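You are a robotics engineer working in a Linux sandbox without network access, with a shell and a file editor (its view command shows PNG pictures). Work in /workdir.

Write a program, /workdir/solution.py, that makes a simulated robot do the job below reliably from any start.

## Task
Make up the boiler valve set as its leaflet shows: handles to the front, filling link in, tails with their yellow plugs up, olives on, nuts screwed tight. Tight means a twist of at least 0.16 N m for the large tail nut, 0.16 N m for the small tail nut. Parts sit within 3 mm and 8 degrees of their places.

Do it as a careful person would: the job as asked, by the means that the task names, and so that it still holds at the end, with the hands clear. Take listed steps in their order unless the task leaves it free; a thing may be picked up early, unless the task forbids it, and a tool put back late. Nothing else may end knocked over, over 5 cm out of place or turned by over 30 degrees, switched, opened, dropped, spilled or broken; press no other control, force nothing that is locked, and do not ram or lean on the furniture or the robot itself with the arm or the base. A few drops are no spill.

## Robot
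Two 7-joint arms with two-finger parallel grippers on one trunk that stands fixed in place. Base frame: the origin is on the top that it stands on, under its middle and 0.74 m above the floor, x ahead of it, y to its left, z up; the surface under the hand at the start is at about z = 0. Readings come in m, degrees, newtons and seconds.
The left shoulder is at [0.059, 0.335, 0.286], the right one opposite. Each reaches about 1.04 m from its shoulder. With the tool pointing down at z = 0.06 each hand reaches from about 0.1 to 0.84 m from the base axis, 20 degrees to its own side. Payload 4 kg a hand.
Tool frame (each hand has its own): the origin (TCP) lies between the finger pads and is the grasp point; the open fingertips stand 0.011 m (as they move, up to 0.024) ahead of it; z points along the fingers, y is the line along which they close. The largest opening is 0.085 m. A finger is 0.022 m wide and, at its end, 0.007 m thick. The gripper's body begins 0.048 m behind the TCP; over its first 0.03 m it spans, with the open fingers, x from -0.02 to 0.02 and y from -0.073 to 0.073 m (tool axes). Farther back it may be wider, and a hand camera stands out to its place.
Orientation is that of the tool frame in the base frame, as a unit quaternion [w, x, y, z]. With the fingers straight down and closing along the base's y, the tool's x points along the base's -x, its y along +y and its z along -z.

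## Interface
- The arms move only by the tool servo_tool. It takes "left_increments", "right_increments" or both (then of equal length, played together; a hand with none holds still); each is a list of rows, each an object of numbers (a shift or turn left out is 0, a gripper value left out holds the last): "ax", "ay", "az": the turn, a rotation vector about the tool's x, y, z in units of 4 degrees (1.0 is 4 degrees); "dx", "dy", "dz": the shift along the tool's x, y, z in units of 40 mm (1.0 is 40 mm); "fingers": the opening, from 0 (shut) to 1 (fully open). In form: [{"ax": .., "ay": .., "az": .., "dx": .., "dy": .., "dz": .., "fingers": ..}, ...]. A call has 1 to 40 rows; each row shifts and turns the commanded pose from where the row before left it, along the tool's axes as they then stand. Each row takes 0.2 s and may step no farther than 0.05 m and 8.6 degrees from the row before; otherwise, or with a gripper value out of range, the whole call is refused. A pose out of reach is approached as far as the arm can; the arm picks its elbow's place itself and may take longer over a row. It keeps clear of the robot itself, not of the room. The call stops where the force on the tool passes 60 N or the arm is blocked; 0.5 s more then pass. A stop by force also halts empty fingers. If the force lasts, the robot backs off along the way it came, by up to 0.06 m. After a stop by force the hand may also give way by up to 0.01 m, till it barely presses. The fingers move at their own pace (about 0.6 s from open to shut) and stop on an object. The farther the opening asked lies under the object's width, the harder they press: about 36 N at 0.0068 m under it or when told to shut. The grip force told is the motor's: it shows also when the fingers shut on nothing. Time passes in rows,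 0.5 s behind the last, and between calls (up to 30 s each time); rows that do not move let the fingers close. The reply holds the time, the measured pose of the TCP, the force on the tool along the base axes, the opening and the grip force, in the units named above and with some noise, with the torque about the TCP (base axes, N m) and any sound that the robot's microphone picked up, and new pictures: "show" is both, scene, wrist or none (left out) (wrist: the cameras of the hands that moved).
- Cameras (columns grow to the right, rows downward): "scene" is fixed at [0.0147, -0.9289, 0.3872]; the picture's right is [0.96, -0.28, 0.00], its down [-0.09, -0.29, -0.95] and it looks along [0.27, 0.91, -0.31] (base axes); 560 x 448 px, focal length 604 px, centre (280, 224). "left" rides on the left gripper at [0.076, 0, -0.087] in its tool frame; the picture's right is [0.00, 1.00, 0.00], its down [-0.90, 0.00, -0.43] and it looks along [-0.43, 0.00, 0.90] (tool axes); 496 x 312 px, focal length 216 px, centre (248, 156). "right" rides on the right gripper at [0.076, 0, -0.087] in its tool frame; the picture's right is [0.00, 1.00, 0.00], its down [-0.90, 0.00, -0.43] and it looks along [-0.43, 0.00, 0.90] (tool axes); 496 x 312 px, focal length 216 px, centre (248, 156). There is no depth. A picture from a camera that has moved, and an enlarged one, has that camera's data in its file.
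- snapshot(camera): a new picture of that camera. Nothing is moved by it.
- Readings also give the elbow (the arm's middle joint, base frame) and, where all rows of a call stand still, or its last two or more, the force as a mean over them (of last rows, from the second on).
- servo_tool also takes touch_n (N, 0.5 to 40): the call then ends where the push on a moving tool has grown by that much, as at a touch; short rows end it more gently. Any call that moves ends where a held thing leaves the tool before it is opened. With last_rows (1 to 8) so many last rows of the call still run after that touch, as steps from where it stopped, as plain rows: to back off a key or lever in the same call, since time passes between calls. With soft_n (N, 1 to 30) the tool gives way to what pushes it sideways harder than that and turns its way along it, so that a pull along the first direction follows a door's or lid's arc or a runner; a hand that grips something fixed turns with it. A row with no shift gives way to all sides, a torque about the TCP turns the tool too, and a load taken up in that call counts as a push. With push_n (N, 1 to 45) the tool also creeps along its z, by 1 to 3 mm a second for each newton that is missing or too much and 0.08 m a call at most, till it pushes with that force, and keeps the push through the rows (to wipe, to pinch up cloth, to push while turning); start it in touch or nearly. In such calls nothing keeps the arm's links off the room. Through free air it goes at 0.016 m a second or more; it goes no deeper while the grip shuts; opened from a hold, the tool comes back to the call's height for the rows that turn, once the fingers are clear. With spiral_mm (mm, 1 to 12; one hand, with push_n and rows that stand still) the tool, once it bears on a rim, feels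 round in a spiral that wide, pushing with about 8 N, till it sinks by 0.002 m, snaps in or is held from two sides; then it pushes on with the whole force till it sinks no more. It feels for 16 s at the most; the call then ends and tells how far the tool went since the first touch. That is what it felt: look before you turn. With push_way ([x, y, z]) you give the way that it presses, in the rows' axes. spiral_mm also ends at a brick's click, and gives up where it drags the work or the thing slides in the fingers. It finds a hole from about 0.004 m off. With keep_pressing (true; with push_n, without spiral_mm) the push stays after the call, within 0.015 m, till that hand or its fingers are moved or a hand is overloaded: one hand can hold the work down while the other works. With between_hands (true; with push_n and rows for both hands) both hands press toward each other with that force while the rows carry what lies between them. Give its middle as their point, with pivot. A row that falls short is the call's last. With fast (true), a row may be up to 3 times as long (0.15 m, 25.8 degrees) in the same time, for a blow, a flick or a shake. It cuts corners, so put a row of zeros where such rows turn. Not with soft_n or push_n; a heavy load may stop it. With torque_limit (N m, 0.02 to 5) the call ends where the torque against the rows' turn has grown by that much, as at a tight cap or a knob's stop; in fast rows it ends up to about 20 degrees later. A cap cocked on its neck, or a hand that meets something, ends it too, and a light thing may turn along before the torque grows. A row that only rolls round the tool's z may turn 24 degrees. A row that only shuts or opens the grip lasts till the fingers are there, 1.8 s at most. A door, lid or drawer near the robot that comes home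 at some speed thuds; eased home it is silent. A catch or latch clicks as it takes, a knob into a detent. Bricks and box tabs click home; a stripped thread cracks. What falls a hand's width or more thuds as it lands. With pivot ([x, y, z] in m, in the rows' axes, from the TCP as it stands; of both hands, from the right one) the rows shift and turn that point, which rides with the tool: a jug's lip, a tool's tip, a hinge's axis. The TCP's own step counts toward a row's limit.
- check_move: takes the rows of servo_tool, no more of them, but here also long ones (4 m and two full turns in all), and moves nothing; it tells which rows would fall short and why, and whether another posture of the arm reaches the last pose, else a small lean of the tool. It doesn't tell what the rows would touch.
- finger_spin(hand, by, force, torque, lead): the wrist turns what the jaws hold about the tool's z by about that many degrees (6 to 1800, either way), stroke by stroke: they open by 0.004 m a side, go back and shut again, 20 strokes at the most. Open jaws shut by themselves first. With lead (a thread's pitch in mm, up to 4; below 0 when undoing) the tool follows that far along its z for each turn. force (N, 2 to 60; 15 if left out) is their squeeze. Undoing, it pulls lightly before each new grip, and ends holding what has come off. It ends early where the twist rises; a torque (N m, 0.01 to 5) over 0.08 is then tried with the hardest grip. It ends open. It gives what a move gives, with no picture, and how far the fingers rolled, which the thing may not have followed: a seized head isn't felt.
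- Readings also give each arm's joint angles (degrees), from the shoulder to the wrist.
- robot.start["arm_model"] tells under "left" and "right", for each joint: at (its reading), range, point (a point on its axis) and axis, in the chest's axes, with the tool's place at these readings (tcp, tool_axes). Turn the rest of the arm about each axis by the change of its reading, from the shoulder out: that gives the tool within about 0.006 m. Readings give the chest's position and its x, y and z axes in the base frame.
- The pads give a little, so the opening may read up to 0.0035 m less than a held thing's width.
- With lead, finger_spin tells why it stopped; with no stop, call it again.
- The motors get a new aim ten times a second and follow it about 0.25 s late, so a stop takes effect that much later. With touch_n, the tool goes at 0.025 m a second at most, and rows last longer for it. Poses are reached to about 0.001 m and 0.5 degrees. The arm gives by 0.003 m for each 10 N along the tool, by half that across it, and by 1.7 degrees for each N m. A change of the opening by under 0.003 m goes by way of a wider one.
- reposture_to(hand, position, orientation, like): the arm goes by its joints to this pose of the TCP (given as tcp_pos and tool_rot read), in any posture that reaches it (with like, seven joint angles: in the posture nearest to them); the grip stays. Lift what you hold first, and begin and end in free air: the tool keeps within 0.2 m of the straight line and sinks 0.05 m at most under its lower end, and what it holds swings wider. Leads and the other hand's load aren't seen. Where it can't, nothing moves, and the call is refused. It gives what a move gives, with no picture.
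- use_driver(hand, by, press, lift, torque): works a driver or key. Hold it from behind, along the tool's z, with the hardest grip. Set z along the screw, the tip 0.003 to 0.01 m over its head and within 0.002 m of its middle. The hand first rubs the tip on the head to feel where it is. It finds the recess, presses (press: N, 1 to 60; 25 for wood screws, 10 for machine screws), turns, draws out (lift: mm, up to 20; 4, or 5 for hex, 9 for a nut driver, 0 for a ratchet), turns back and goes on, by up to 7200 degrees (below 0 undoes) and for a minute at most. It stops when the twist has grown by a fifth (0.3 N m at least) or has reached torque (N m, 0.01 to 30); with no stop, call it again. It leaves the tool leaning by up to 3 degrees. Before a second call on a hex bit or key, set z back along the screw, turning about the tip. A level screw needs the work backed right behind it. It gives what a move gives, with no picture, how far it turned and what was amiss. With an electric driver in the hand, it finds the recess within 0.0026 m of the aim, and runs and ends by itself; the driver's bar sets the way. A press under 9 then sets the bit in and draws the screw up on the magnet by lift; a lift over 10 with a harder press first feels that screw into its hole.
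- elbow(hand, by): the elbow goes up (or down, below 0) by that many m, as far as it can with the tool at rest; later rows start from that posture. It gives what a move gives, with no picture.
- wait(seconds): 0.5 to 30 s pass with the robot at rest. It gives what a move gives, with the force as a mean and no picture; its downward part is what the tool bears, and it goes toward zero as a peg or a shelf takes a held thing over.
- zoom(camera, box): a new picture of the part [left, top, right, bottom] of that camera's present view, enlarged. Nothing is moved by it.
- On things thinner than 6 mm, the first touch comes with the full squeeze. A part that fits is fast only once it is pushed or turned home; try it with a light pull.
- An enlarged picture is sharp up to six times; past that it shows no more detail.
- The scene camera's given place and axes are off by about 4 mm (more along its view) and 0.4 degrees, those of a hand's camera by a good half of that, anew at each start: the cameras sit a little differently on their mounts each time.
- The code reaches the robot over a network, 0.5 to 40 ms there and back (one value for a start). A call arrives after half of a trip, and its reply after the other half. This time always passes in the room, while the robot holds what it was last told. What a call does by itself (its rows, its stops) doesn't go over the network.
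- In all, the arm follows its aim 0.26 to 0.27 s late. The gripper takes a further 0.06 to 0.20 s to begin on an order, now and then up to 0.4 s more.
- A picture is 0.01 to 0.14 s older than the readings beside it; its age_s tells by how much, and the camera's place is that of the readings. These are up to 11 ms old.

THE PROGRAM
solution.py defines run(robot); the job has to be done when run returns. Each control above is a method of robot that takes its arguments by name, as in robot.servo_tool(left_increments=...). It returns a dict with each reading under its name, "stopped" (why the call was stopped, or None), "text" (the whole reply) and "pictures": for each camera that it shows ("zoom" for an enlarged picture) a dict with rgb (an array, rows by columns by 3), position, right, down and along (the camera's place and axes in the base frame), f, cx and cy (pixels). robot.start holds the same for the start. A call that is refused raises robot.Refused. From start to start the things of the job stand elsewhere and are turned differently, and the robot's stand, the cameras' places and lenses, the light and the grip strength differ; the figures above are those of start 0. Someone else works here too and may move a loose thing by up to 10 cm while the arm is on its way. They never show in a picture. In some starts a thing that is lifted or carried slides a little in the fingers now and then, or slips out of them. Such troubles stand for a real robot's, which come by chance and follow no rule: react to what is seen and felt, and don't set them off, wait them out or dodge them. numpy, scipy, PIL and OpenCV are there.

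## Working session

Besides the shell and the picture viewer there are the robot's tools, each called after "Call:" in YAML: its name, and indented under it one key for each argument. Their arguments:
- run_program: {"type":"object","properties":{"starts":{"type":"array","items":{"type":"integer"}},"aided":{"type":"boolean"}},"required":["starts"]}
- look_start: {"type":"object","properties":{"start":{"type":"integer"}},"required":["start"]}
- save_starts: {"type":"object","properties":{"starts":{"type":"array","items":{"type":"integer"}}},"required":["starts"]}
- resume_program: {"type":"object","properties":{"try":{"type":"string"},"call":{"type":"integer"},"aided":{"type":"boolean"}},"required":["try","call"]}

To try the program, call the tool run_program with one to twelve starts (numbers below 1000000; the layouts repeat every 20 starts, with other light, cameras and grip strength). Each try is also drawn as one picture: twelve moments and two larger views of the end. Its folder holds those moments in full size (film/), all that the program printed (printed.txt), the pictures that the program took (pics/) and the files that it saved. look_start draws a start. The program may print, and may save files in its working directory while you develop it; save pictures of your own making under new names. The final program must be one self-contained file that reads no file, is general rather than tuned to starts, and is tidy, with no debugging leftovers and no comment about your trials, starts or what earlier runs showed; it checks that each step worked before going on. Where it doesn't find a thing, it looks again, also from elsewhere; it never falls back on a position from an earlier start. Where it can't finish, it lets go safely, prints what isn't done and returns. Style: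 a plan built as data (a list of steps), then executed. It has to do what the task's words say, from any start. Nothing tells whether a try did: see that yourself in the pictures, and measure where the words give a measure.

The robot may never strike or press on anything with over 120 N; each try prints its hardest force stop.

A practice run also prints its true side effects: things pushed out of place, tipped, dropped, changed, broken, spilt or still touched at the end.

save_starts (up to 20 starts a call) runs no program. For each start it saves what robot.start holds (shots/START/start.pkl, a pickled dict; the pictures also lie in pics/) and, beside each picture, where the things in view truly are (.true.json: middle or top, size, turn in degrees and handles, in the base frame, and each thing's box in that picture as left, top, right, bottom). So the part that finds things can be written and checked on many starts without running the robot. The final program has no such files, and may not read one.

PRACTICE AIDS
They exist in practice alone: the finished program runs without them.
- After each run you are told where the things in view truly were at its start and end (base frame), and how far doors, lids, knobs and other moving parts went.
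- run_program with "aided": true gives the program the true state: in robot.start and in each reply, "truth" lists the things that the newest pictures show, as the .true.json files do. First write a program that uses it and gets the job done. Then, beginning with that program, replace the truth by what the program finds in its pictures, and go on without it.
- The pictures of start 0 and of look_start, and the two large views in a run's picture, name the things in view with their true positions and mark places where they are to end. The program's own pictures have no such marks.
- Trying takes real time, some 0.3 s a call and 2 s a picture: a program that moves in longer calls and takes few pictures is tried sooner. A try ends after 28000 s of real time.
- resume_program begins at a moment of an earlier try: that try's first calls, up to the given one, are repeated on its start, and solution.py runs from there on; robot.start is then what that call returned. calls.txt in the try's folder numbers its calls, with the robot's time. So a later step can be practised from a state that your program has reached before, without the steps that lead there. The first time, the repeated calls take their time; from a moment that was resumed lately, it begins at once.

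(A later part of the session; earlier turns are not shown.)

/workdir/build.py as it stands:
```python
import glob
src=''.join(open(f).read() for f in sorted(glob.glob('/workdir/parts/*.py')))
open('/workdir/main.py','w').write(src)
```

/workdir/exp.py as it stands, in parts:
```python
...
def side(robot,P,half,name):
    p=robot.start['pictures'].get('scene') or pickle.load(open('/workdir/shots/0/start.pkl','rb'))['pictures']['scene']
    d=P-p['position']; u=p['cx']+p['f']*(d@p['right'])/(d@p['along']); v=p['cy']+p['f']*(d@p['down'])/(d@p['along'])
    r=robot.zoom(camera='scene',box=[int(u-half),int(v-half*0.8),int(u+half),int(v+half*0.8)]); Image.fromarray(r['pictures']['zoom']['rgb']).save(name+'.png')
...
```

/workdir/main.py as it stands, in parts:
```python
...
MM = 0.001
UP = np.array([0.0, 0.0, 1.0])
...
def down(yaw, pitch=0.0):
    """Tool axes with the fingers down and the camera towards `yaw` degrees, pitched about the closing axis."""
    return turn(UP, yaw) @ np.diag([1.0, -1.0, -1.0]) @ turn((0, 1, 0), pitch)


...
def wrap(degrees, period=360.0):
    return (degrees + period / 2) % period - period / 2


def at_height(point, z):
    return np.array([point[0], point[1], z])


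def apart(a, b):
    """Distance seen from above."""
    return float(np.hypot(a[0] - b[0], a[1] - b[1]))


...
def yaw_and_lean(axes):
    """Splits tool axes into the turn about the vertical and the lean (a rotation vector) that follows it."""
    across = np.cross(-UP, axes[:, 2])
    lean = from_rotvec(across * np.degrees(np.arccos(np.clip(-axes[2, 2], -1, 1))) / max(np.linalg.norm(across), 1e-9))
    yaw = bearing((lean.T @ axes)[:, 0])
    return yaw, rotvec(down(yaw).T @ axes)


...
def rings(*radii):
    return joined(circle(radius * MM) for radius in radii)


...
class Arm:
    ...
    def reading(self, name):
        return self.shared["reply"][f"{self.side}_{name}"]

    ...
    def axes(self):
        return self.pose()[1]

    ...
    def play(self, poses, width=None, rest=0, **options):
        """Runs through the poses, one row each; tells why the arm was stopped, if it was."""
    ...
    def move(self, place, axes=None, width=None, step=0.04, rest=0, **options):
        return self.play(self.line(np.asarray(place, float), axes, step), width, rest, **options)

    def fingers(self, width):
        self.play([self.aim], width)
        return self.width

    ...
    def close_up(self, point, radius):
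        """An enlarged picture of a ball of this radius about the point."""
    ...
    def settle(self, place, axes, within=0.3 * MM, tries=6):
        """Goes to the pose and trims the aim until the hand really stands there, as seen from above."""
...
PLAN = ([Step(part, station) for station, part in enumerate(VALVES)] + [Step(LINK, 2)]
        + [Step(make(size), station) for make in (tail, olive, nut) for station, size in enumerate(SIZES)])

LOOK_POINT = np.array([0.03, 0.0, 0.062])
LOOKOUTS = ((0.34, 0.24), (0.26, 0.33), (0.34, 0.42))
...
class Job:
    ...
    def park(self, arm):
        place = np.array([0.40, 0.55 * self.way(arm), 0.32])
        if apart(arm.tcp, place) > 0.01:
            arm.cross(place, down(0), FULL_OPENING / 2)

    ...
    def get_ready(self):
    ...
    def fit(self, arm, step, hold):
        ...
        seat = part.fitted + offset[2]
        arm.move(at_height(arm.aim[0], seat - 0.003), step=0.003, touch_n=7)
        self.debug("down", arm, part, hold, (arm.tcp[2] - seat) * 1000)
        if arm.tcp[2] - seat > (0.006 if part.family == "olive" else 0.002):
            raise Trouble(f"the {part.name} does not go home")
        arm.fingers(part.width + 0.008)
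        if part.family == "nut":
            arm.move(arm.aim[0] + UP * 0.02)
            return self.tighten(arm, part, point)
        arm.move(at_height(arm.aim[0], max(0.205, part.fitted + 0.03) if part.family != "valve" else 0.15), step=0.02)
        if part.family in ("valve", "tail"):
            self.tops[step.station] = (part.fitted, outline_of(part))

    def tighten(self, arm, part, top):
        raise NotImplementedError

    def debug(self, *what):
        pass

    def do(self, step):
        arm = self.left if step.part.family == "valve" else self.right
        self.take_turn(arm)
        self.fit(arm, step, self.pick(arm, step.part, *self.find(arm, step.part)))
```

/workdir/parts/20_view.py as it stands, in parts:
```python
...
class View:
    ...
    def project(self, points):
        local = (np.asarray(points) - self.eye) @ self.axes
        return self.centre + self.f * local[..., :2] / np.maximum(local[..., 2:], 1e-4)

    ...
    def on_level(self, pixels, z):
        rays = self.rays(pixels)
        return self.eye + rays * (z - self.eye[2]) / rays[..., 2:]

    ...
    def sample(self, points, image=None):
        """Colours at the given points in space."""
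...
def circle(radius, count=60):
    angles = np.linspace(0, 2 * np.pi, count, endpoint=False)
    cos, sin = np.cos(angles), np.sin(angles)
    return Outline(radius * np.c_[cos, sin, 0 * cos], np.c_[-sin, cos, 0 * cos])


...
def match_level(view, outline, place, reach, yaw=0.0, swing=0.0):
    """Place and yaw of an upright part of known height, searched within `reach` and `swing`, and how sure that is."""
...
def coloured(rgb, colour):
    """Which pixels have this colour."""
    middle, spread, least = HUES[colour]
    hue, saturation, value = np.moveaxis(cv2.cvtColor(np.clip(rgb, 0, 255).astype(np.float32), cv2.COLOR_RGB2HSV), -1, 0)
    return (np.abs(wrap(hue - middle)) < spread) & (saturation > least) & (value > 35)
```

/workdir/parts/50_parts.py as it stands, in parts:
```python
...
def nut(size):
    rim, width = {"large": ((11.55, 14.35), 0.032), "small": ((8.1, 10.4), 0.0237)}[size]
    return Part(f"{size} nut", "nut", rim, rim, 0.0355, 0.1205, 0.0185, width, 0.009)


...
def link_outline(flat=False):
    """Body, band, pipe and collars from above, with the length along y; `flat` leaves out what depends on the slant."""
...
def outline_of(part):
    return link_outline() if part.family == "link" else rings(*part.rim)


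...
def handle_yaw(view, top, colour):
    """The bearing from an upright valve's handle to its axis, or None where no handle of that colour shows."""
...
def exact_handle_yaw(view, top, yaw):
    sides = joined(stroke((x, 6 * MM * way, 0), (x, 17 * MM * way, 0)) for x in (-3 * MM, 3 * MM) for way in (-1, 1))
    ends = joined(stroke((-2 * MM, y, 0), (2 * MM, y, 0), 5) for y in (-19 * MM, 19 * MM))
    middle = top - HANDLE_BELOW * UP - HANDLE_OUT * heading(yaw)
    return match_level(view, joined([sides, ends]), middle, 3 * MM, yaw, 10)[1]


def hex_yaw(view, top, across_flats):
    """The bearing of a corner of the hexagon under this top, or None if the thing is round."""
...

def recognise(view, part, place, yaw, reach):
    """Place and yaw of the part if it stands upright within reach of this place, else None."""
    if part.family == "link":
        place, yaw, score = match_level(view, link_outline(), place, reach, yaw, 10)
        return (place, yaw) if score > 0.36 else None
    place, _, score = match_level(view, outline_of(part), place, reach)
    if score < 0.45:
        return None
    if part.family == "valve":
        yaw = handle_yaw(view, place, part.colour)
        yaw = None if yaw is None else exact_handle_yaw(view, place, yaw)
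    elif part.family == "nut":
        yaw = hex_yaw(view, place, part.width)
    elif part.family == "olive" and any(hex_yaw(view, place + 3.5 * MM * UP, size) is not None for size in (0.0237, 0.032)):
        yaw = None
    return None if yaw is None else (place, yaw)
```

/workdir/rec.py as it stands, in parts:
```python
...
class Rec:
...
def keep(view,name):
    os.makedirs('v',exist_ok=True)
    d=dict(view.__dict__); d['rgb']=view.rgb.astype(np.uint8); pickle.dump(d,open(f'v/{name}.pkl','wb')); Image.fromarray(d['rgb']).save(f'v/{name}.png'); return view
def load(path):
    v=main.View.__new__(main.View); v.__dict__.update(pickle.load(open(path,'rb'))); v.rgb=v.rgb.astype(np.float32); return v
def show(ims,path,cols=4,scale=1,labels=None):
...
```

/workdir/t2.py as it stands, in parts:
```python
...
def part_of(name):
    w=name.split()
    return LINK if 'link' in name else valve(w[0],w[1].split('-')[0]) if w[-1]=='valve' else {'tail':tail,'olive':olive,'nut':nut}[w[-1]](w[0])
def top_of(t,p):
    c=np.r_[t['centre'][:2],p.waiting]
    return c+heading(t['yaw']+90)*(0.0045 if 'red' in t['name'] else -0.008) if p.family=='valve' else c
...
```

```bash
cd /workdir && cat exp.py; cat dev.py | head -80; ls runs/018_start0 runs/018_start0/film; ls shots/3 shots/3/pics; cat shots/3/pics/*scene*.true.json | head -60
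```

```text
import sys; sys.path.insert(0,'/workdir')
from main import *
from rec import *
import json
np.set_printoptions(precision=2,suppress=True,linewidth=170)
def swing(a,p,y0,y1,pitch=0):
    n=max(1,int(np.ceil(abs(y1-y0)/90))); p0=a.aim[0]; poses=[]; s=a.aim
    for i in range(1,n+1):
        poses+=a.line(p0+(p-p0)*i/n,down(y0+(y1-y0)*i/n,pitch*i/n),start=s); s=poses[-1]
    a.play(poses,rest=1)
def setup(robot):
    robot=Rec(robot); sh={'reply':robot.start}; L=Arm(robot,'left',sh); R=Arm(robot,'right',sh)
    m,jig=pickle.load(open('/workdir/cal0.pkl','rb')); L.mount=m['l']; R.mount=m['r']
    return robot,L,R,jig
def over(a,p,R,z=0.2,**k):
    a.move(at_height(a.aim[0],max(z,a.aim[0][2]))); a.move(at_height(p,z),R,**k)
def say(a,tag,ref=None):
    p,R=a.pose(); print(tag,(p-(0 if ref is None else ref))*1000,'F',a.reading('force'),'T',a.reading('ft_torque'),'w',a.width*1000,a.shared['reply']['stopped'] or '')
def side(robot,P,half,name):
    p=robot.start['pictures'].get('scene') or pickle.load(open('/workdir/shots/0/start.pkl','rb'))['pictures']['scene']
    d=P-p['position']; u=p['cx']+p['f']*(d@p['right'])/(d@p['along']); v=p['cy']+p['f']*(d@p['down'])/(d@p['along'])
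    r=robot.zoom(camera='scene',box=[int(u-half),int(v-half*0.8),int(u+half),int(v+half*0.8)]); Image.fromarray(r['pictures']['zoom']['rgb']).save(name+'.png')
def draw(v,o,place,axes=np.eye(3),scale=2,im=None,col=(0,255,0)):
    im=cv2.resize(np.clip(v.rgb,0,255).astype(np.uint8),None,fx=scale,fy=scale,interpolation=cv2.INTER_CUBIC) if im is None else im
    for u in v.project(place+o.points@axes.T)*scale: cv2.circle(im,(int(u[0]),int(u[1])),1,col,-1)
    return im
def profile(v,c,lo=0.003,hi=0.019):
    E=edge_field(v.rgb,1.0); rs=np.arange(lo,hi,0.00005); s=np.array([agreement(v,E,c+circle(r).points,circle(r).ways).mean() for r in rs])
    return ' '.join('%.2f:%.2f'%(rs[i]*1000,s[i]) for i in range(1,len(s)-1) if s[i]>s[i-1] and s[i]>=s[i+1] and s[i]>0.3)
def lean_for(a,p,yaw,least=0.268):
    for pitch in range(0,-50,-2):
        if np.linalg.norm(p-down(yaw,pitch)[:,2]*(WRIST_BACK+0.02)-a.shoulder)>least: return pitch
def tru(robot,*names):
    for t in robot.truth:
        if any(n in t['name'] for n in names): print('   ',t['name'],t['centre'],t['yaw'],t['tilt'],t['foot_top_z'])
import numpy as np, json, pickle
from PIL import Image
from scipy.spatial.transform import Rotation as Rot
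def q2R(q): return Rot.from_quat([q[1],q[2],q[3],q[0]]).as_matrix()
def R2q(R):
    q=Rot.from_matrix(R).as_quat(); return [float(q[3]),float(q[0]),float(q[1]),float(q[2])]
DOWN=np.diag([-1.,1,-1])
def rz(d): return Rot.from_euler('z',d,degrees=True).as_matrix()
def ry(d): return Rot.from_euler('y',d,degrees=True).as_matrix()
def rx(d): return Rot.from_euler('x',d,degrees=True).as_matrix()
def rows_between(p0,R0,p1,R1,step=0.04,turn=8,fingers=None,n=None):
    rv=Rot.from_matrix(R0.T@R1).as_rotvec()
    if n is None: n=max(1,int(np.ceil(max(np.linalg.norm(p1-p0)/step,np.degrees(np.linalg.norm(rv))/turn))))
    out=[];R=R0
    for i in range(n):
        d=R.T@(p1-p0)/n/0.04; a=np.degrees(rv)/n/4
        r=dict(dx=float(d[0]),dy=float(d[1]),dz=float(d[2]),ax=float(a[0]),ay=float(a[1]),az=float(a[2]))
        if fingers is not None: r['fingers']=float(fingers)
        out.append(r); R=R@Rot.from_rotvec(rv/n).as_matrix()
    return out
class B:
    def __init__(s,robot): s.r=robot; s.last=robot.start
    def pose(s,h): return np.array(s.last[h+'_tcp_pos']),q2R(s.last[h+'_tool_rot'])
    def go(s,h,p,R=None,fingers=None,step=0.04,turn=8,hold=1,**kw):
        p0,R0=s.pose(h)
        if R is None: R=R0
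        rows=rows_between(p0,R0,np.array(p,float),R,step,turn,fingers)+[{}]*hold
        for i in range(0,len(rows),40):
            s.last=s.r.servo_tool(**{h+'_increments':rows[i:i+40]},**kw)
            if s.last['stopped']: break
        s.rep(h,'go',p); return s.last
    def rows(s,h,rows,**kw):
        s.last=s.r.servo_tool(**{h+'_increments':rows},**kw); s.rep(h,'rows'); return s.last
    def rep(s,h,tag,p=None):
        L=s.last
        print(tag,h,None if p is None else np.round(p,4).tolist(),'t',L['time_s'],'pos',L[h+'_tcp_pos'],'q',L[h+'_tool_rot'],'F',L[h+'_force'],'T',L[h+'_ft_torque'],'w',L[h+'_width'],'g',L[h+'_gripper_force'],'J',L[h+'_joint angles'],'STOP' if L['stopped'] else '',L['stopped'] or '')
    def grip(s,h,w): return s.rows(h,[dict(fingers=float(np.clip(w/0.085,0,1)))])
    def snap(s,cam,name):
        r=s.r.snapshot(camera=cam); return s.save(r['pictures'][cam],name)
    def zoom(s,cam,box,name):
        r=s.r.zoom(camera=cam,box=[int(b) for b in box]); return s.save(r['pictures']['zoom'],name)
    def save(s,p,name):
        Image.fromarray(p['rgb']).save(name+'.png'); pickle.dump(p,open(name+'.pkl','wb')); return p
    def zoom_at(s,cam,pic,P,half,name):
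        u,v=proj(pic,P); h,w=pic['rgb'].shape[:2]
        hv=half*h/w
        u=np.clip(u,half,w-half); v=np.clip(v,hv,h-hv)
        return s.zoom(cam,[u-half,v-hv,u+half,v+hv],name)
def proj(pic,P):
    d=np.asarray(P,float)-pic['position']; z=d@pic['along']
    return np.stack([pic['cx']+pic['f']*(d@pic['right'])/z,pic['cy']+pic['f']*(d@pic['down'])/z],-1)
def ray(pic,u,v): return pic['along']+(u-pic['cx'])/pic['f']*pic['right']+(v-pic['cy'])/pic['f']*pic['down']
def onz(pic,u,v,z):
    d=ray(pic,u,v); return pic['position']+d*(z-pic['position'][2])/d[2]
CAM_P=np.array([0.076,0,-0.087])
def look_pose(target,dist,elev,azim):
    """tool pose whose camera is dist from target, seen under elevation elev, looking toward azim; target 15 deg above picture centre"""
    e=np.radians(elev); a=np.radians(azim)
    d=np.array([np.cos(e)*np.cos(a),np.cos(e)*np.sin(a),-np.sin(e)])
    c=np.array(target)-dist*d
    tilt=(90-elev)-25.5+15
    R=rz(azim)@ry(-tilt)@DOWN
    return c-R@CAM_P,R
class Kin:
    def __init__(s,m,chest):
        s.at=np.array(m['at']); s.rng=np.array(m['range']); s.pt=np.array(m['point'])+chest; s.ax=np.array(m['axis']); s.ax/=np.linalg.norm(s.ax,axis=1)[:,None]
        s.tcp=np.array(m['tcp'])+chest; s.R=np.array(m['tool_axes']).T
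    def fk(s,q):
        p=s.tcp.copy();R=s.R.copy()
        for i in range(6,-1,-1):
            M=Rot.from_rotvec(s.ax[i]*np.radians(q[i]-s.at[i])).as_matrix()
            p=s.pt[i]+M@(p-s.pt[i]);R=M@R
        return p,R
    def ik(s,p,R,q0):
        from scipy.optimize import least_squares
        def f(q):
            a,b=s.fk(q); return np.r_[(a-p)*1000,np.degrees(Rot.from_matrix(b@R.T).as_rotvec())*5,q[2]*0.2]
        r=least_squares(f,np.clip(q0,s.rng[:,0]+1,s.rng[:,1]-1),bounds=(s.rng[:,0],s.rng[:,1])); return r.x,np.linalg.norm(r.fun[:6])
def snapx(b,h,name,box=None):
    r=b.r.snapshot(camera=h) if box is None else b.r.zoom(camera=h,box=[int(v) for v in box])
runs/018_start0:
calls.txt
film
film.png
log.txt
pics
printed.txt
s5.png
solution.py
v

runs/018_start0/film:
00_719s.png
01_758s.png
02_798s.png
03_841s.png
04_886s.png
05_933s.png
06_1034s.png
07_1089s.png
08_1147s.png
09_1208s.png
10_1275s.png
11_1328s.png
shots/3:
pics
start.pkl

shots/3/pics:
000_left.json
000_left.png
000_left.true.json
000_right.json
000_right.png
000_right.true.json
000_scene.json
000_scene.png
000_scene.true.json
{"time_s": 0.0, "things": [{"name": "large red-handled valve", "centre": [0.334, 0.336, 0.049], "size": [0.041, 0.044, 0.087], "yaw": -89.0, "tilt": 0, "foot_top_z": [0.005, 0.092], "box": [245, 125, 262, 151]}, {"name": "large plugged copper tail", "centre": [0.454, -0.475, 0.051], "size": [0.022, 0.022, 0.092], "yaw": -91.0, "tilt": 0, "foot_top_z": [0.005, 0.097], "box": [408, 353, 431, 389]}, {"name": "large tail olive", "centre": [0.299, -0.473, 0.028], "size": [0.025, 0.025, 0.007], "yaw": -91.0, "tilt": 0, "foot_top_z": [0.025, 0.032], "box": [324, 392, 339, 407]}, {"name": "small red-handled valve", "centre": [0.336, 0.221, 0.049], "size": [0.038, 0.04, 0.087], "yaw":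 -89.0, "tilt": 0, "foot_top_z": [0.005, 0.092], "box": [254, 146, 270, 172]}, {"name": "small plugged copper tail", "centre": [0.457, -0.289, 0.051], "size": [0.015, 0.015, 0.092], "yaw": -91.0, "tilt": 0, "foot_top_z": [0.005, 0.097], "box": [370, 273, 384, 305]}, {"name": "small tail olive", "centre": [0.302, -0.287, 0.029], "size": [0.018, 0.018, 0.007], "yaw": -91.0, "tilt": 0, "foot_top_z": [0.025, 0.032], "box": [297, 307, 306, 316]}, {"name": "small blue-handled valve", "centre": [0.439, 0.223, 0.049], "size": [0.038, 0.067, 0.087], "yaw": -89.0, "tilt": 0, "foot_top_z": [0.005, 0.092], "box": [285, 142, 310, 168]}, {"name": "small plugged copper tail", "centre": [0.456, -0.351, 0.051], "size": [0.015, 0.015, 0.092], "yaw": -91.0, "tilt": 0, "foot_top_z": [0.005, 0.097], "box": [382, 298, 397, 329]}, {"name": "small tail olive", "centre": [0.301, -0.349, 0.029], "size": [0.018, 0.018, 0.007], "yaw": -91.0, "tilt": 0, "foot_top_z": [0.025, 0.032], "box": [306, 333, 315, 343]}, {"name": "large blue-handled valve", "centre": [0.436, 0.338, 0.049], "size": [0.041, 0.069, 0.087], "yaw": -89.0, "tilt": 0, "foot_top_z": [0.005, 0.092], "box": [274, 121, 298, 147]}, {"name": "large plugged copper tail", "centre": [0.455, -0.413, 0.051], "size": [0.022, 0.022, 0.092], "yaw": -91.0, "tilt": 0, "foot_top_z": [0.005, 0.097], "box": [393, 323, 414, 359]}, {"name": "large tail olive", "centre": [0.3, -0.411, 0.028], "size": [0.025, 0.025, 0.007], "yaw": -91.0, "tilt": 0, "foot_top_z": [0.025, 0.032], "box": [314, 360, 328, 374]}, {"name": "filling link", "centre": [0.255, 0.275, 0.029], "size": [0.081, 0.02, 0.046], "yaw": -89.0, "tilt": 0, "foot_top_z": [0.006, 0.052], "box": [226, 150, 236, 172]}, {"name": "large tail nut", "centre": [0.383, -0.474, 0.026], "size": [0.037, 0.032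, 0.018], "yaw": -95.0, "tilt": 0, "foot_top_z": [0.017, 0.036], "box": [367, 378, 389, 402]}, {"name": "small tail nut", "centre": [0.377, -0.288, 0.026], "size": [0.027, 0.024, 0.018], "yaw": -91.0, "tilt": 0, "foot_top_z": [0.017, 0.036], "box": [331, 299, 345, 313]}, {"name": "small tail nut", "centre": [0.376, -0.35, 0.026], "size": [0.027, 0.024, 0.018], "yaw": -91.0, "tilt": 0, "foot_top_z": [0.017, 0.036], "box": [341, 323, 355, 339]}]}
```

View /workdir/start0/pics/000_scene.png

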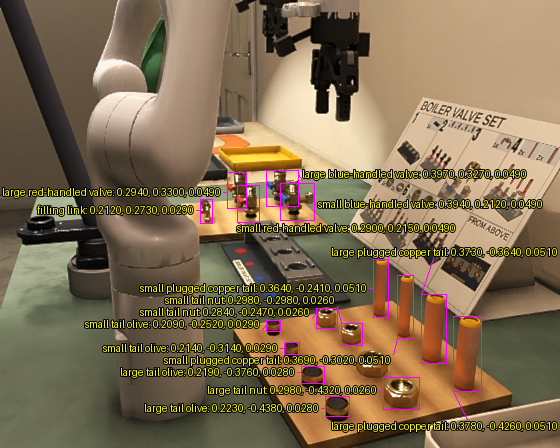

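```bash
cd /workdir && cat runs/018_start0/solution.py; head -c 5000 runs/018_start0/printed.txt; cat runs/019_start3/solution.py
```

```text
import sys; sys.path.insert(0,'/workdir')
from exp import *
def roll(a,p,y0,y1):
    n=int(np.ceil(abs(y1-y0)/20)); return [(p,down(y0+(y1-y0)*k/n)) for k in range(1,n+1)]
def run(robot):
    robot,L,R,jig=setup(robot)
    O=[((0.302,-0.297),0,1,17),((0.289,-0.247),0,2,34),((0.298,-0.369),1,3,34)]
    for xy,large,n,yaw in O:
        top=at_height(jig.hole(n),0.181); G=down(0); af=0.032 if large else 0.024
        over(R,top,G,0.25,width=0.055); R.move(top+UP*0.035,rest=1)
        top,s=match_level(keep(R.close_up(top,0.03),f'tt{n}'),rings(7.95,9.2) if large else rings(4.45,5.7),top,0.004); print('tailtop',n,top*1000,s)
        if s<0.3: return
        c=np.r_[xy,0.0355]; o=rings(11.55,14.35) if large else rings(8.1,10.4)
        pitch=lean_for(R,c,yaw,0.26); G=down(yaw,pitch); print(pitch)
        over(R,c,G,0.25,width=af+0.014); R.move(c+UP*0.04,rest=1)
        c,s=match_level(keep(R.close_up(c,0.03),f'pick{n}'),o,c,0.006); print('nut',n,c*1000,s)
        rel=np.array([0,0,0.0234-0.009]); g=c-G@rel
        R.settle(g,G); R.fingers(0); say(R,'shut',g)
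        p,A=R.pose(); rel=A.T@(c-p); rel[1]=0
        R.move(R.aim[0]+UP*0.02,step=0.01); keep(R.close_up(c+UP*0.02,0.03),f'held{n}')
        G=down(30,pitch); seat=top+UP*0.0185-G@rel
        over(R,seat,G,0.26); R.settle(seat+UP*0.004,G)
        st=R.move(at_height(R.aim[0],seat[2]-0.09),step=0.004,touch_n=6); say(R,'down',seat)
        R.fingers(af+0.007); R.move(R.aim[0]+UP*0.015); R.picture(); tru(robot,'tail nut')
        c=top-UP*0.0478; hi=c+UP*0.013; total=0; y=30
        R.move(hi,down(30))
        start=90
        for k in range(12):
            st=R.play(roll(R,hi,y,start),width=af+0.007)
            if k==0: R.settle(hi,down(start)); hi=R.aim[0]; c=at_height(hi,c[2])
            R.move(c,step=0.005,rest=1); f0=R.reading('force'); z0=R.tcp[2]
            R.fingers(0); w0=R.width
            st=R.play(roll(R,c,start,start-180),torque_limit=0.12,rest=1); y=bearing(R.axes[:,0]); total+=start-y
            print(k,'z %.1f w %.1f -> %.1f y %.0f tot %.0f'%(z0*1000,w0*1000,R.width*1000,y,total),f0,R.reading('force'),R.reading('ft_torque'),(st or '')[:60])
            if st:
                out=[]
                for j in range(8):
                    y-=5; R.play([(c,down(y))],rest=2); t=R.reading('ft_torque'); out.append((int(round(bearing(R.axes[:,0]))),t[2],round(R.width*1000,1)))
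                    if t[2]>0.4: break
                print(out)
            R.fingers(af+0.007); R.move(hi,down(y))
            if st and t[2]>0.4: break
        R.picture(); tru(robot,'tail nut')
    side(robot,top-UP*0.065,60,'s5')
    R.move(at_height(R.aim[0],0.26),rest=1); keep(R.picture(),'end')
tailtop 1 [285.58  12.44 181.  ] 0.5987677138650476
-2
nut 1 [ 301.36 -296.89   35.5 ] 0.6040640205211835
shut [ 0.46 -0.76  0.41] F [0.5, -0.1, 1.5] T [-0.01, -0.01, 0.0] w 23.599999999999998 
down [ -0.66   0.07 -79.5 ] F [-0.1, 0.8, 0.5] T [0.04, -0.02, -0.01] w 23.599999999999998 stopped in row 23 (right hand): the force on the tool changed by as much as was asked; the commanded pose now lies on the row's line, as far along as the tool got
    large tail nut [0.285, 0.079, 0.104] -32.0 0 [0.095, 0.113]
    small tail nut [0.289, -0.247, 0.026] -86.0 0 [0.017, 0.036]
    small tail nut [0.285, 0.012, 0.111] 90.0 0 [0.102, 0.12]
    large tail nut [0.298, -0.369, 0.026] -86.0 0 [0.017, 0.036]
0 z 133.2 w 23.7 -> 23.7 y -90 tot 180 [0.0, 0.0, 0.8] [0.0, -0.3, 0.1] [0.01, -0.01, 0.02] 
1 z 132.8 w 23.5 -> 23.5 y -90 tot 360 [0.6, -0.1, -0.6] [-2.8, 0.5, -0.3] [0.08, 0.15, 0.01] 
2 z 133.2 w 23.7 -> 23.7 y -90 tot 540 [-0.5, 0.2, 0.5] [-1.1, 1.0, 0.0] [0.13, 0.11, -0.02] 
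3 z 132.6 w 23.5 -> 23.5 y -90 tot 720 [0.4, -0.4, 1.2] [-1.3, 1.7, 1.0] [0.05, -0.01, 0.04] 
4 z 132.7 w 23.6 -> 23.6 y -90 tot 900 [0.5, -0.2, -0.2] [-0.4, 1.8, 1.0] [0.08, -0.04, -0.02] 
5 z 132.9 w 23.9 -> 23.9 y -90 tot 1080 [0.3, -0.1, 0.1] [-1.6, 0.5, 2.7] [0.05, 0.09, 0.01] 
6 z 132.6 w 23.7 -> 23.7 y -90 tot 1260 [1.0, -0.5, 3.3] [-0.4, 1.3, 3.1] [-0.07, 0.04, 0.0] 
7 z 132.8 w 23.6 -> 21.9 y -90 tot 1440 [0.5, 0.1, 2.8] [0.5, 0.4, 1.2] [0.05, 0.01, 0.01] 
8 z 132.6 w 21.8 -> 22.5 y 80 tot 1450 [0.0, -0.4, 2.1] [0.5, -0.9, 1.9] [-0.08, -0.06, -0.3] stopped in row 2 (right hand): the torque grew by the amount
[(75, 0.03, 22.5), (71, 0.21, 22.0), (66, 0.26, 22.6), (61, 0.26, 22.9), (56, 0.24, 22.9), (51, 0.14, 22.9), (46, 0.05, 22.6), (40, 0.03, 22.6)]
9 z 132.6 w 23.2 -> 23.2 y 89 tot 1451 [0.0, -0.4, 1.8] [-0.3, -0.9, 0.4] [-0.05, -0.06, -0.19] stopped in row 2 (right hand): the torque grew by the amount
[(84, 0.07, 23.2), (79, 0.04, 23.0), (74, -0.02, 22.4), (69, 0.23, 22.1), (65, 0.38, 22.6), (59, 0.3, 22.7), (54, 0.25, 23.2), (49, 0.17, 23.2)]
10 z 133.6 w 23.3 -> 22.5 y 87 tot 1454 [0.3, 0.7, 0.3] [-2.7, -0.2, 0.7] [-0.11, 0.05, -0.21] stopped in row 2 (right hand): the torque grew by the amount
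[(83, 0.03, 22.5), (78, 0.1, 21.9), (73, 0.2, 22.1), (68, 0.33, 22.1), (63, 0.27, 22.8), (58, 0.15, 23.4), (53, 0.14, 23.4), (48, 0.07, 22.6)]
11 z 133.2 w 22.9 -> 22.4 y 88 tot 1456 [0.7, 0.3, -0.1] [-1.7, 0.3, -0.5] [-0.04, -0.02, -0.15] stopped in row 2 (right hand): the torque grew by the amount
[(83, 0.02, 22.4), (78, 0.13, 21.9), (73, 0.19, 22.3), (68, 0.31, 22.3), (63, 0.26, 22.9), (58, 0.22, 22.8), (53, 0.14, 22.8), (48, 0.13, 22.8)]
    large tail nut [0.285, 0.079, 0.104] -32.0 0 [0.095, 0.113]
    small tail nut [0.289, -0.247, 0.026] -86.0 0 [0.017, 0.036]
    small tail nut [0.285, 0.014, 0.104] 73.0 0 [0.094, 0.113]
    large tail nut [0.298, -0.369, 0.026] -86.0 0 [0.017, 0.036]
tailtop 2 [284.96 -52.9  181.  ] 0.6247985447273907
-2
nut 2 [ 288.44 -247.04   35.5 ] 0.5541590659470702
shut [ 0.05  0.06 -0.39] F [-0.7, 0.3, 0.3] T [-0.01, -0.04, 0.0] w 23.7 
down [ -0.15  -1.18 -71.9 ] F [0.4, -0.4, -0.5] T [-0.01, 0.05, -0.02] w 23.7 stopped in row 22 (right hand): the force on the tool changed by as much as was asked; the commanded pose now lies on the row's line, as far along as the tool got
    large tail nut [0.285, 0.079, 0.104] -32.0 0 [0.095, 0.113]
    small tail nut [0.285, -0.053, 0.111] -90.0 0 [0.102, 0.12]
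    small tail nut [0.285, 0.014, 0.104] 73.0 0 [0.094, 0.113]
    large tail nut [0.298, -0.369, 0.026] -86.0 0 [0.017, 0.036]
0 z 133.3 w 23.7 -> 23.7 y -90 tot 180 [-0.5, -1.2, 0.9] [-0.4, 0.0, -0.3] [0.04, 0.01, 0.02] 
1 z 133.0 w 23.5 -> 23.5 y -90 tot 360 [-0.4, 0.2, 0.8] [0.2, 0.3, 0.0] [-0.03, -0.02, 0.03] 
2 z 133.3 w 23.3 -> 23.3 y -90 tot 540 [0.2, 0.3, 0.1] [0.9, 0.3, -0.2] [-0.01, -0.01, 0.04] 
3 z 133.1 w 23.5 -> 23.5 y -90 tot 720 [-0.3, 0.2, -0.4] [0.6, 0.3, 0.2] [-0.03, 0.04, -0.02] 
4 z 133.7 w 23.8 -> 23.8 y -90 tot 900 [0.0, 0.2, -0.4] [0.8, -0.4, 0.0] [0.03, -0.14, -0.02] 
5 z 133.0 w 23.7 -> 23.7 y -90 tot 1080 [-0.4, 0.2, -0.2] [0.3, 0.4, -0.1] [0.04, 0.03, -0.02] 
6 z 133.1 w 23.5 -> 23.5 y -90 tot 1260 [0.2, -0.8, 0.5] [0.7, -0.7, 0.0] [0.04, 0.02, -0.01] 
7 z 133.5 w 21.8 -> 21.8 y -90 tot 1441 [-0.2, -0.4, 0.8] [0.8, -0.7, -0.5] [0.01, -0.05, 0.02] 
8 z 133.3 w 21.7 -> 22.4 y 81 tot 1449 [1.1, 0.0, -0.6] [-1.0, -0.8, 3.4] [-0.07, 0.04, -0.23] stopped in row 2 (right hand): the torque grew by the amount
[(77, 0.05, 21.9), (72, 0.11, 21.9), (67, 0.35, 22.5), (62, 0.2, 22.8), (57, 0.23, 23.2), (52, 0.15, 23.2), (47, 0.09, 22.8), (41, 0.01, 22.6)]
9 z 132.6 w 23.2 -> 22.3 y 88 tot 1452 [-0.2, 0.0, 1.3] [0.3, 0.0, 1.3] [-0.02, -0.08, -0.2] stopped in row 2 (right hand): the torque grew by the amount
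[(83, 0.03, 22.3), (79, 0.09, 22.0), (74, 0.25, 22.4), (69, 0.31, 22.4), (64, 0.26, 22.6), (59, 0.24, 23.3), (54, 0.18, 23.3), (49, 0.1, 23.3)]
10 z 133.2 w 23.3 -> 22.4 y 89 tot 1453 [0.1, 0import sys; sys.path.insert(0,'/workdir')
from exp import *
import time
def run(robot):
    robot=Rec(robot); sh={'reply':robot.start}; L=Arm(robot,'left',sh); R=Arm(robot,'right',sh)
    T={}
    def note():
        for t in robot.truth or []:
            T[(t['name'],round(t['centre'][0],2),round(t['centre'][1],2))]=t
    note()
    print('start',L.tcp,R.tcp,yaw_and_lean(L.axes)[0],yaw_and_lean(R.axes)[0])
    v=keep(View(robot.start['pictures']['right'],R.tcp,R.width,R.mount),'start')
    t0=time.process_time(); jig=spot_jig(v); print(jig,time.process_time()-t0)
    if jig is None:
        R.travel(np.array([0.28,0,0.25]),down(90,10),0.25); jig=spot_jig(keep(R.picture(),'start2')); print('second',jig)
    M={}
    for a,sgn,park in ((R,1,[0.33,-0.42,0.3]),(L,-1,[0.36,0.42,0.3])):
        views=[]
        for k,(yaw,z,off) in enumerate(((180,.13,-.02),(90,.17,-.01),(0,.13,-.02),(0,.2,.04),(-80,.17,-.01))[::sgn]):
            a.travel(at_height(jig.middle+heading(yaw*sgn)*off,z),down(yaw*sgn),0.13 if k else 0.25); views.append(keep(a.picture(),f'cal_{a.side[0]}{k}')); note()
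        t0=time.process_time()
        try:
            a.mount,j,d=calibrate(views,jig); print(a.side,a.mount*[1e3,1e3,1e3,1,1,1],j.middle*1000,j.yaw,d,time.process_time()-t0); jig=j
        except Trouble as e: print(e)
        a.travel(np.array(park),down(0),0.25); print(a.reading('joint angles'),a.reading('elbow'))
        a.call('elbow',hand=a.side,by=0.2); print(a.reading('joint angles'),a.reading('elbow'),(a.tcp-a.aim[0])*1000)
        for k,(x,y) in enumerate(((0.28,0.24),(0.28,0.42),(0.36,0.33))):
            a.travel(np.array([x,-sgn*y,0.27]),down(0,15),0.27); keep(a.picture(),f'sur_{a.side[0]}{k}'); note()
        a.fingers(0); a.play([],rest=2); print('grip',a.reading('gripper_force')); a.fingers(0.05)
    for a,names in ((L,('valve',)),(R,('tail','link'))):
        things=sorted([t for t in T.values() if any(n in t['name'] for n in names) and not any(n in t['name'] for n in ('board','jig','leaflet'))],key=lambda t:('link' in t['name'],round(t['foot_top_z'][1],2),t['centre'][1]))
        for k,t in enumerate(things):
            c=np.r_[t['centre'][:2],t['foot_top_z'][1]]; yaw=0
            if 'link' in t['name']: yaw=t['yaw']+180; c=c+[0,-0.04,0.025]
            if 'valve' in t['name']: yaw=t['yaw']+90
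            pitch=a.reach_pitch(c,yaw)
            st=a.travel(c+UP*0.04,down(yaw,pitch),0.16 if k and 'link' not in t['name'] else 0.22,width=0.05)
            v=a.close_up(np.r_[t['centre'][:2],t['foot_top_z'][1]-(0.015 if 'valve' in t['name'] else 0)],0.05 if 'link' in t['name'] else 0.045 if 'valve' in t['name'] else 0.03); v.truth=t; keep(v,f'h_{a.side[0]}{k}')
            if st: print(t['name'],st,pitch,(a.tcp-c)*1000)
        print(a.reading('joint angles'))
        if a is L: a.travel(np.array([0.4,0.56,0.33]),down(0),0.25)
    pickle.dump((list(T.values()),jig,L.mount,R.mount),open('truth.pkl','wb'))
```

```bash
cd /workdir && cat > t4.py <<'E'
from t2 import *
ims=[];lab=[]
for n in (1,3,4,5):
    got={}
    for f in sorted(glob.glob(f'runs/019_start{n}/v/h_r*.pkl')):
        v=load(f); nm=v.truth['name']
        if ('olive' in nm or 'nut' in nm) and nm not in got: got[nm]=v
    for nm in sorted(got):
        v=got[nm]; c=top_of(v.truth,part_of(nm)); u=v.project(c).astype(int)
        im=np.pad(v.rgb,((150,150),(150,150),(0,0)))[u[1]+150-110:u[1]+150+130,u[0]+150-120:u[0]+150+120]
        ims.append(im); lab.append(nm)
show(ims,'tmp/a.png',4,1,lab)
E
python3 t4.py
```

```text
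(no output)
```

View /workdir/tmp/a.png

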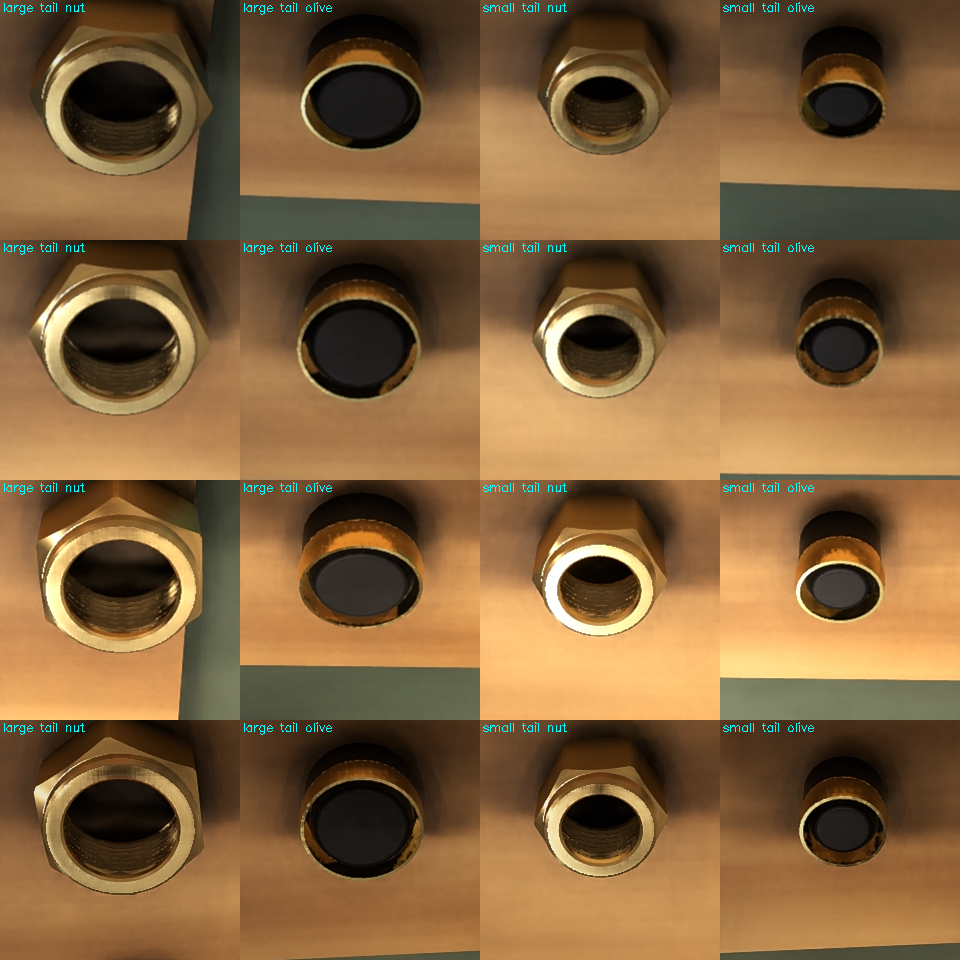

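```bash
cd /workdir && python3 - <<'E'
import re
s=open('parts/50_parts.py').read()
old=s[s.index('def recognise('):]
new='''def brass_wall(view, top, radius):
    """Whether the side that faces the camera is brass just under this top, which an empty peg's is not."""
    ring = circle(radius)
    facing = ring.points[ring.points @ (view.eye - top) > 0.6 * radius * apart(view.eye, top)]
    return coloured(view.sample(top + facing - UP * np.array([1.5, 2.5, 3.5])[:, None, None] * MM), "brass").mean() > 0.6


def recognise(view, part, place, yaw, reach):
    """Place and yaw of the part if it stands upright within reach of this place, else None."""
    if part.family == "link":
        place, yaw, score = match_level(view, link_outline(), place, reach, yaw, 10)
        return (place, yaw) if score > 0.36 else None
    place, _, score = match_level(view, outline_of(part), place, reach)
    if score < 0.45:
        return None
    if part.family == "valve":
        yaw = handle_yaw(view, place, part.colour)
        yaw = None if yaw is None else exact_handle_yaw(view, place, yaw)
    elif part.family == "nut":
        yaw = hex_yaw(view, place, part.width)
    elif part.family == "olive":
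        others = (nut(size) for size in ("large", "small"))
        if not brass_wall(view, place, part.rim[1] * MM) or any(
                recognise(view, other, view.on_level(view.project(place), other.waiting), 0, 0.005) for other in others):
            yaw = None
    return None if yaw is None else (place, yaw)
'''
open('parts/50_parts.py','w').write(s.replace(old,new))
E
python3 build.py && time python3 t2.py
```

```text
1 Jig(middle=array([ 0.33, -0.07,  0.05]), yaw=np.float64(0.0))
   v 0.4 [small red valve as large tail] [small red valve as large olive] small blue valve NONE large red valve NONE large blue valve NONE [small tail as large olive] [small tail as small olive] [small tail as large olive] [small tail as small olive] filling link NONE n 0.0 n -0.5 n 0.0 n 0.0 6s
   [(0, 0)]/2 [(0, 0)]/3 [(0, 0)]/3 [(0, 0)]/3 [(0, 6)]/1 3.6s
2 Jig(middle=array([0.28, 0.03, 0.05]), yaw=np.float64(0.0))
   small blue valve NONE v 0.8 [small red valve as large tail] [small red valve as large olive] large blue valve NONE large red valve NONE [small tail as large olive] [small tail as small olive] [small tail as large olive] [small tail as small olive] l -0.1 (0.55) n 0.5 n 0.0 [large nut as small tail] n -0.5 [small nut as small tail] n 0.0 [small nut as small tail] [large tail as large olive] [large tail as large olive] 6s
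   [(0, 0)]/2 [(0, 0)]/2 [(0, 0)]/1 [(0, 0)]/2 [(0, 0)]/1 3.6s
3 Jig(middle=array([ 0.33, -0.07,  0.05]), yaw=np.float64(0.0))
   v -0.7 [small red valve as large tail] [small red valve as large olive] small blue valve NONE large red valve NONE large blue valve NONE [large olive as small tail] [large olive as small tail] filling link NONE n 0.0 n -0.5 [small nut as small tail] n -0.5 [small nut as small tail] [large tail as large olive] [large tail as large olive] 5s
   [(0, 0)]/2 [(0, 0)]/2 [(0, 0)]/3 [(0, 0)]/2 [(0, 0)]/1 3.7s
4 Jig(middle=array([0.34, 0.03, 0.05]), yaw=np.float64(0.0))
   v -0.1 [small red valve as large tail] small blue valve NONE large red valve NONE large blue valve NONE [small tail as small olive] [small tail as small olive] l 0.1 (0.55) n 0.0 n 0.0 n 0.0 [small nut as small tail] n 0.0 [small nut as small tail] [large tail as large olive] [large tail as large olive] 6s
   [(0, 0)]/2 [(0, 0)]/2 [(0, 0)]/4 [(0, 0)]/2 [(0, 6)]/1 3.7s
5 Jig(middle=array([ 0.34, -0.02,  0.05]), yaw=np.float64(0.0))
   small blue valve NONE v 0.0 [small red valve as large tail] [small red valve as large olive] large blue valve NONE large red valve NONE [large olive as small tail] l 0.3 (0.51) n 0.0 n 0.5 n 1.0 [small nut as small tail] n 0.5 [small nut as small tail] [large tail as large olive] 6s
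   [(0, 0)]/4 [(0, 0)]/2 [(0, 0)]/3 [(0, 0)]/2 [(0, -6)]/1 3.8s
6 Jig(middle=array([ 0.34, -0.12,  0.05]), yaw=np.float64(0.0))
   v 0.1 [small red valve as large tail] [small red valve as large olive] v 0.8 [small blue valve as large tail] [small blue valve as large olive] large red valve NONE large blue valve NONE [large olive as small tail] [large olive as small tail] small tail NONE small tail NONE filling link NONE small olive NONE large nut NONE large nut NONE small nut NONE small nut NONE large tail NONE large tail NONE 3s
   [(0, 0)]/2 []/0 [(0, 0)]/3 []/1 [(0, 0)]/1 3.9s
real	1m6.295s
user	1m6.368s
sys	0m3.506s
```

```bash
cd /workdir && python3 - <<'E'
s=open('parts/60_job.py').read()
old=s[s.index('    def tighten('):s.index('    def debug(')]
new='''    def tighten(self, arm, part, top, yaw):
        """Screws the nut down by half turns, with the tail standing between the fingers."""
        low, high = top - UP * PALM, top - UP * (PALM - 0.03)
        yaw = self.jig.yaw + 90 + wrap(yaw - self.jig.yaw - 90, 60)
        opening, turned = part.width + 0.006, 0.0
        arm.move(high, down(yaw), opening, step=0.01)
        for _ in range(12):
            arm.move(low + UP * 0.004, step=0.01)
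            arm.settle(low + UP * MM, down(yaw))
            arm.move(arm.aim[0] - UP * MM)
            arm.fingers(0)
            place, width = arm.aim[0], arm.width
            stages = [yaw]
            while stages[-1] > yaw - 180:
                stages.append(max(yaw - 180, stages[-1] - (20 if turned + yaw - stages[-1] < RUN_DOWN else 4)))
            stop = arm.play([(place, down(stage)) for stage in stages[1:]], rest=1, torque_limit=TIGHT)
            reached = yaw - wrap(yaw - yaw_and_lean(arm.axes)[0] - 90) - 90
            turned += yaw - reached
            self.debug("stroke", arm, part, None, (round(turned), width, arm.width, (stop or "")[:70]))
            arm.fingers(opening)
            arm.move(high, step=0.015)
            if stop or turned > RUN_DOWN + 200:
                break
            arm.play([(high, down(stage)) for stage in np.linspace(reached, yaw, 9)[1:]])
        arm.move(at_height(high, 0.215), step=0.02)

'''
s=s.replace(old,new)
s=s.replace("return self.tighten(arm, part, point)","return self.tighten(arm, part, point, yaw)")
s=s.replace("LOOK_POINT =","PALM, RUN_DOWN, TIGHT = 0.0478, 1360, 0.25\nLOOK_POINT =",1)
s+='''

def run(robot):
    job = Job(robot)
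    job.get_ready()
    for step in PLAN:
        job.do(step)
    job.park(job.right)
'''
open('parts/60_job.py','w').write(s)
s=open('parts/50_parts.py').read()
s=s.replace('''    elif part.family == "nut":
        yaw = hex_yaw''','''    elif part.family == "tail":
        yaw = yaw if coloured(view.sample(place + rings(1, 2, 3).points[None]), "yellow").mean() > 0.5 else None
    elif part.family == "nut":
        yaw = hex_yaw''')
open('parts/50_parts.py','w').write(s)
E
python3 build.py
cat > devrun.py <<'E'
"""dev wrapper: records views, logs truth"""
from exp import *
import main, time, traceback
def part_name(p): return {'valve':lambda:f"{p.name.split()[0]} {p.colour}-handled valve",'tail':lambda:p.name.split()[0]+' plugged copper tail','olive':lambda:p.name.split()[0]+' tail olive','nut':lambda:p.name.split()[0]+' tail nut','link':lambda:'filling link'}[p.family]()
def instrument(robot):
    robot=Rec(robot); out=open('dbg.txt','w'); cnt=[0]
    def P(*a): print(*a,file=out); out.flush()
    robot.P=P
    def nearest(p,at):
        c=[t for t in robot.truth or [] if t['name']==part_name(p)]
        return min(c,key=lambda t:np.linalg.norm(np.array(t['centre'])-at)) if c else None
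    def wrapv(name):
        f=getattr(main.Arm,name)
        def g(self,*a,**k):
            v=f(self,*a,**k); cnt[0]+=1; v.truth=robot.truth; v.mount=self.mount; keep(v,f'{robot.n:04d}{self.side[0]}'); return v
        setattr(main.Arm,name,g)
    wrapv('picture'); wrapv('close_up')
    def debug(self,tag,arm,part,hold,extra=None):
        s=f'#{robot.n} t{arm.shared["reply"]["time_s"]:.0f} {part.name} {tag} w{arm.width*1000:.1f} F{arm.reading("force")} {"" if extra is None else extra}'
        if tag in('gripped','hover') and robot.truth is not None:
            arm.close_up(arm.tcp+arm.axes@np.array([0,0,0.025]),0.05)
        if hold is not None and tag in('gripped','hover','target'):
            top=arm.tcp+arm.axes@hold.place; t=nearest(part,top)
            if t: s+=f" top{top*1000} true{t['centre']} z{t['foot_top_z']} yaw{t['yaw']} tilt{t['tilt']}"
        P(s)
    main.Job.debug=debug
    return robot
def run(robot):
    robot=instrument(robot); t0=time.time()
    try: main.run(robot)
    except Exception as e:
        print('EXC',robot.n,repr(e)[:300]); robot.P(traceback.format_exc())
    print('calls',robot.n,'real %.0f'%(time.time()-t0),'cpu %.0f'%time.process_time())
E
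cat > solution.py <<'E'
import sys; sys.path.insert(0,'/workdir')
from devrun import run
E
python3 -c "import solution"
```

```text
(no output)
```

Call:
run_program:
  starts: [3]
  aided: true

```text
start 3: the program ran to its end; ended at 73 s after 41 calls; force stops 0; side effects: none; picture: runs/020_start3/film.png
truly, at the start (base frame, m): large red-handled valve middle [0.334, 0.336, 0.049], turned -89.0 degrees; large plugged copper tail middle [0.454, -0.475, 0.051], turned -91.0 degrees; large tail olive middle [0.299, -0.473, 0.028], turned -91.0 degrees; small red-handled valve middle [0.336, 0.221, 0.049], turned -89.0 degrees; small plugged copper tail middle [0.457, -0.289, 0.051], turned -91.0 degrees; small tail olive middle [0.302, -0.287, 0.029], turned -91.0 degrees; small blue-handled valve middle [0.439, 0.223, 0.049], turned -89.0 degrees; small plugged copper tail middle [0.456, -0.351, 0.051], turned -91.0 degrees; small tail olive middle [0.301, -0.349, 0.029], turned -91.0 degrees; large blue-handled valve middle [0.436, 0.338, 0.049], turned -89.0 degrees; large plugged copper tail middle [0.455, -0.413, 0.051], turned -91.0 degrees; large tail olive middle [0.3, -0.411, 0.028], turned -91.0 degrees; filling link middle [0.255, 0.275, 0.029], turned -89.0 degrees; large tail nut middle [0.383, -0.474, 0.026], turned -95.0 degrees; small tail nut middle [0.377, -0.288, 0.026], turned -91.0 degrees; small tail nut middle [0.376, -0.35, 0.026], turned -91.0 degrees
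truly, at the end (base frame, m): large red-handled valve middle [0.334, 0.336, 0.049], turned -89.0 degrees; large plugged copper tail middle [0.454, -0.475, 0.051], turned -91.0 degrees; large tail olive middle [0.299, -0.473, 0.028], turned -91.0 degrees; small red-handled valve middle [0.336, 0.221, 0.049], turned -89.0 degrees; small plugged copper tail middle [0.457, -0.289, 0.051], turned -91.0 degrees; small tail olive middle [0.302, -0.287, 0.029], turned -91.0 degrees; small blue-handled valve middle [0.439, 0.223, 0.049], turned -89.0 degrees; small plugged copper tail middle [0.456, -0.351, 0.051], turned -91.0 degrees; small tail olive middle [0.301, -0.349, 0.029], turned -91.0 degrees; large blue-handled valve middle [0.436, 0.338, 0.049], turned -89.0 degrees; large plugged copper tail middle [0.455, -0.413, 0.051], turned -91.0 degrees; large tail olive middle [0.3, -0.411, 0.028], turned -91.0 degrees; filling link middle [0.255, 0.275, 0.029], turned -89.0 degrees; large tail nut middle [0.383, -0.474, 0.026], turned -95.0 degrees; small tail nut middle [0.377, -0.288, 0.026], turned -91.0 degrees; small tail nut middle [0.376, -0.35, 0.026], turned -91.0 degrees
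EXC 41 Trouble('the large red valve is not to be seen')
calls 41 real 82 cpu 5
```

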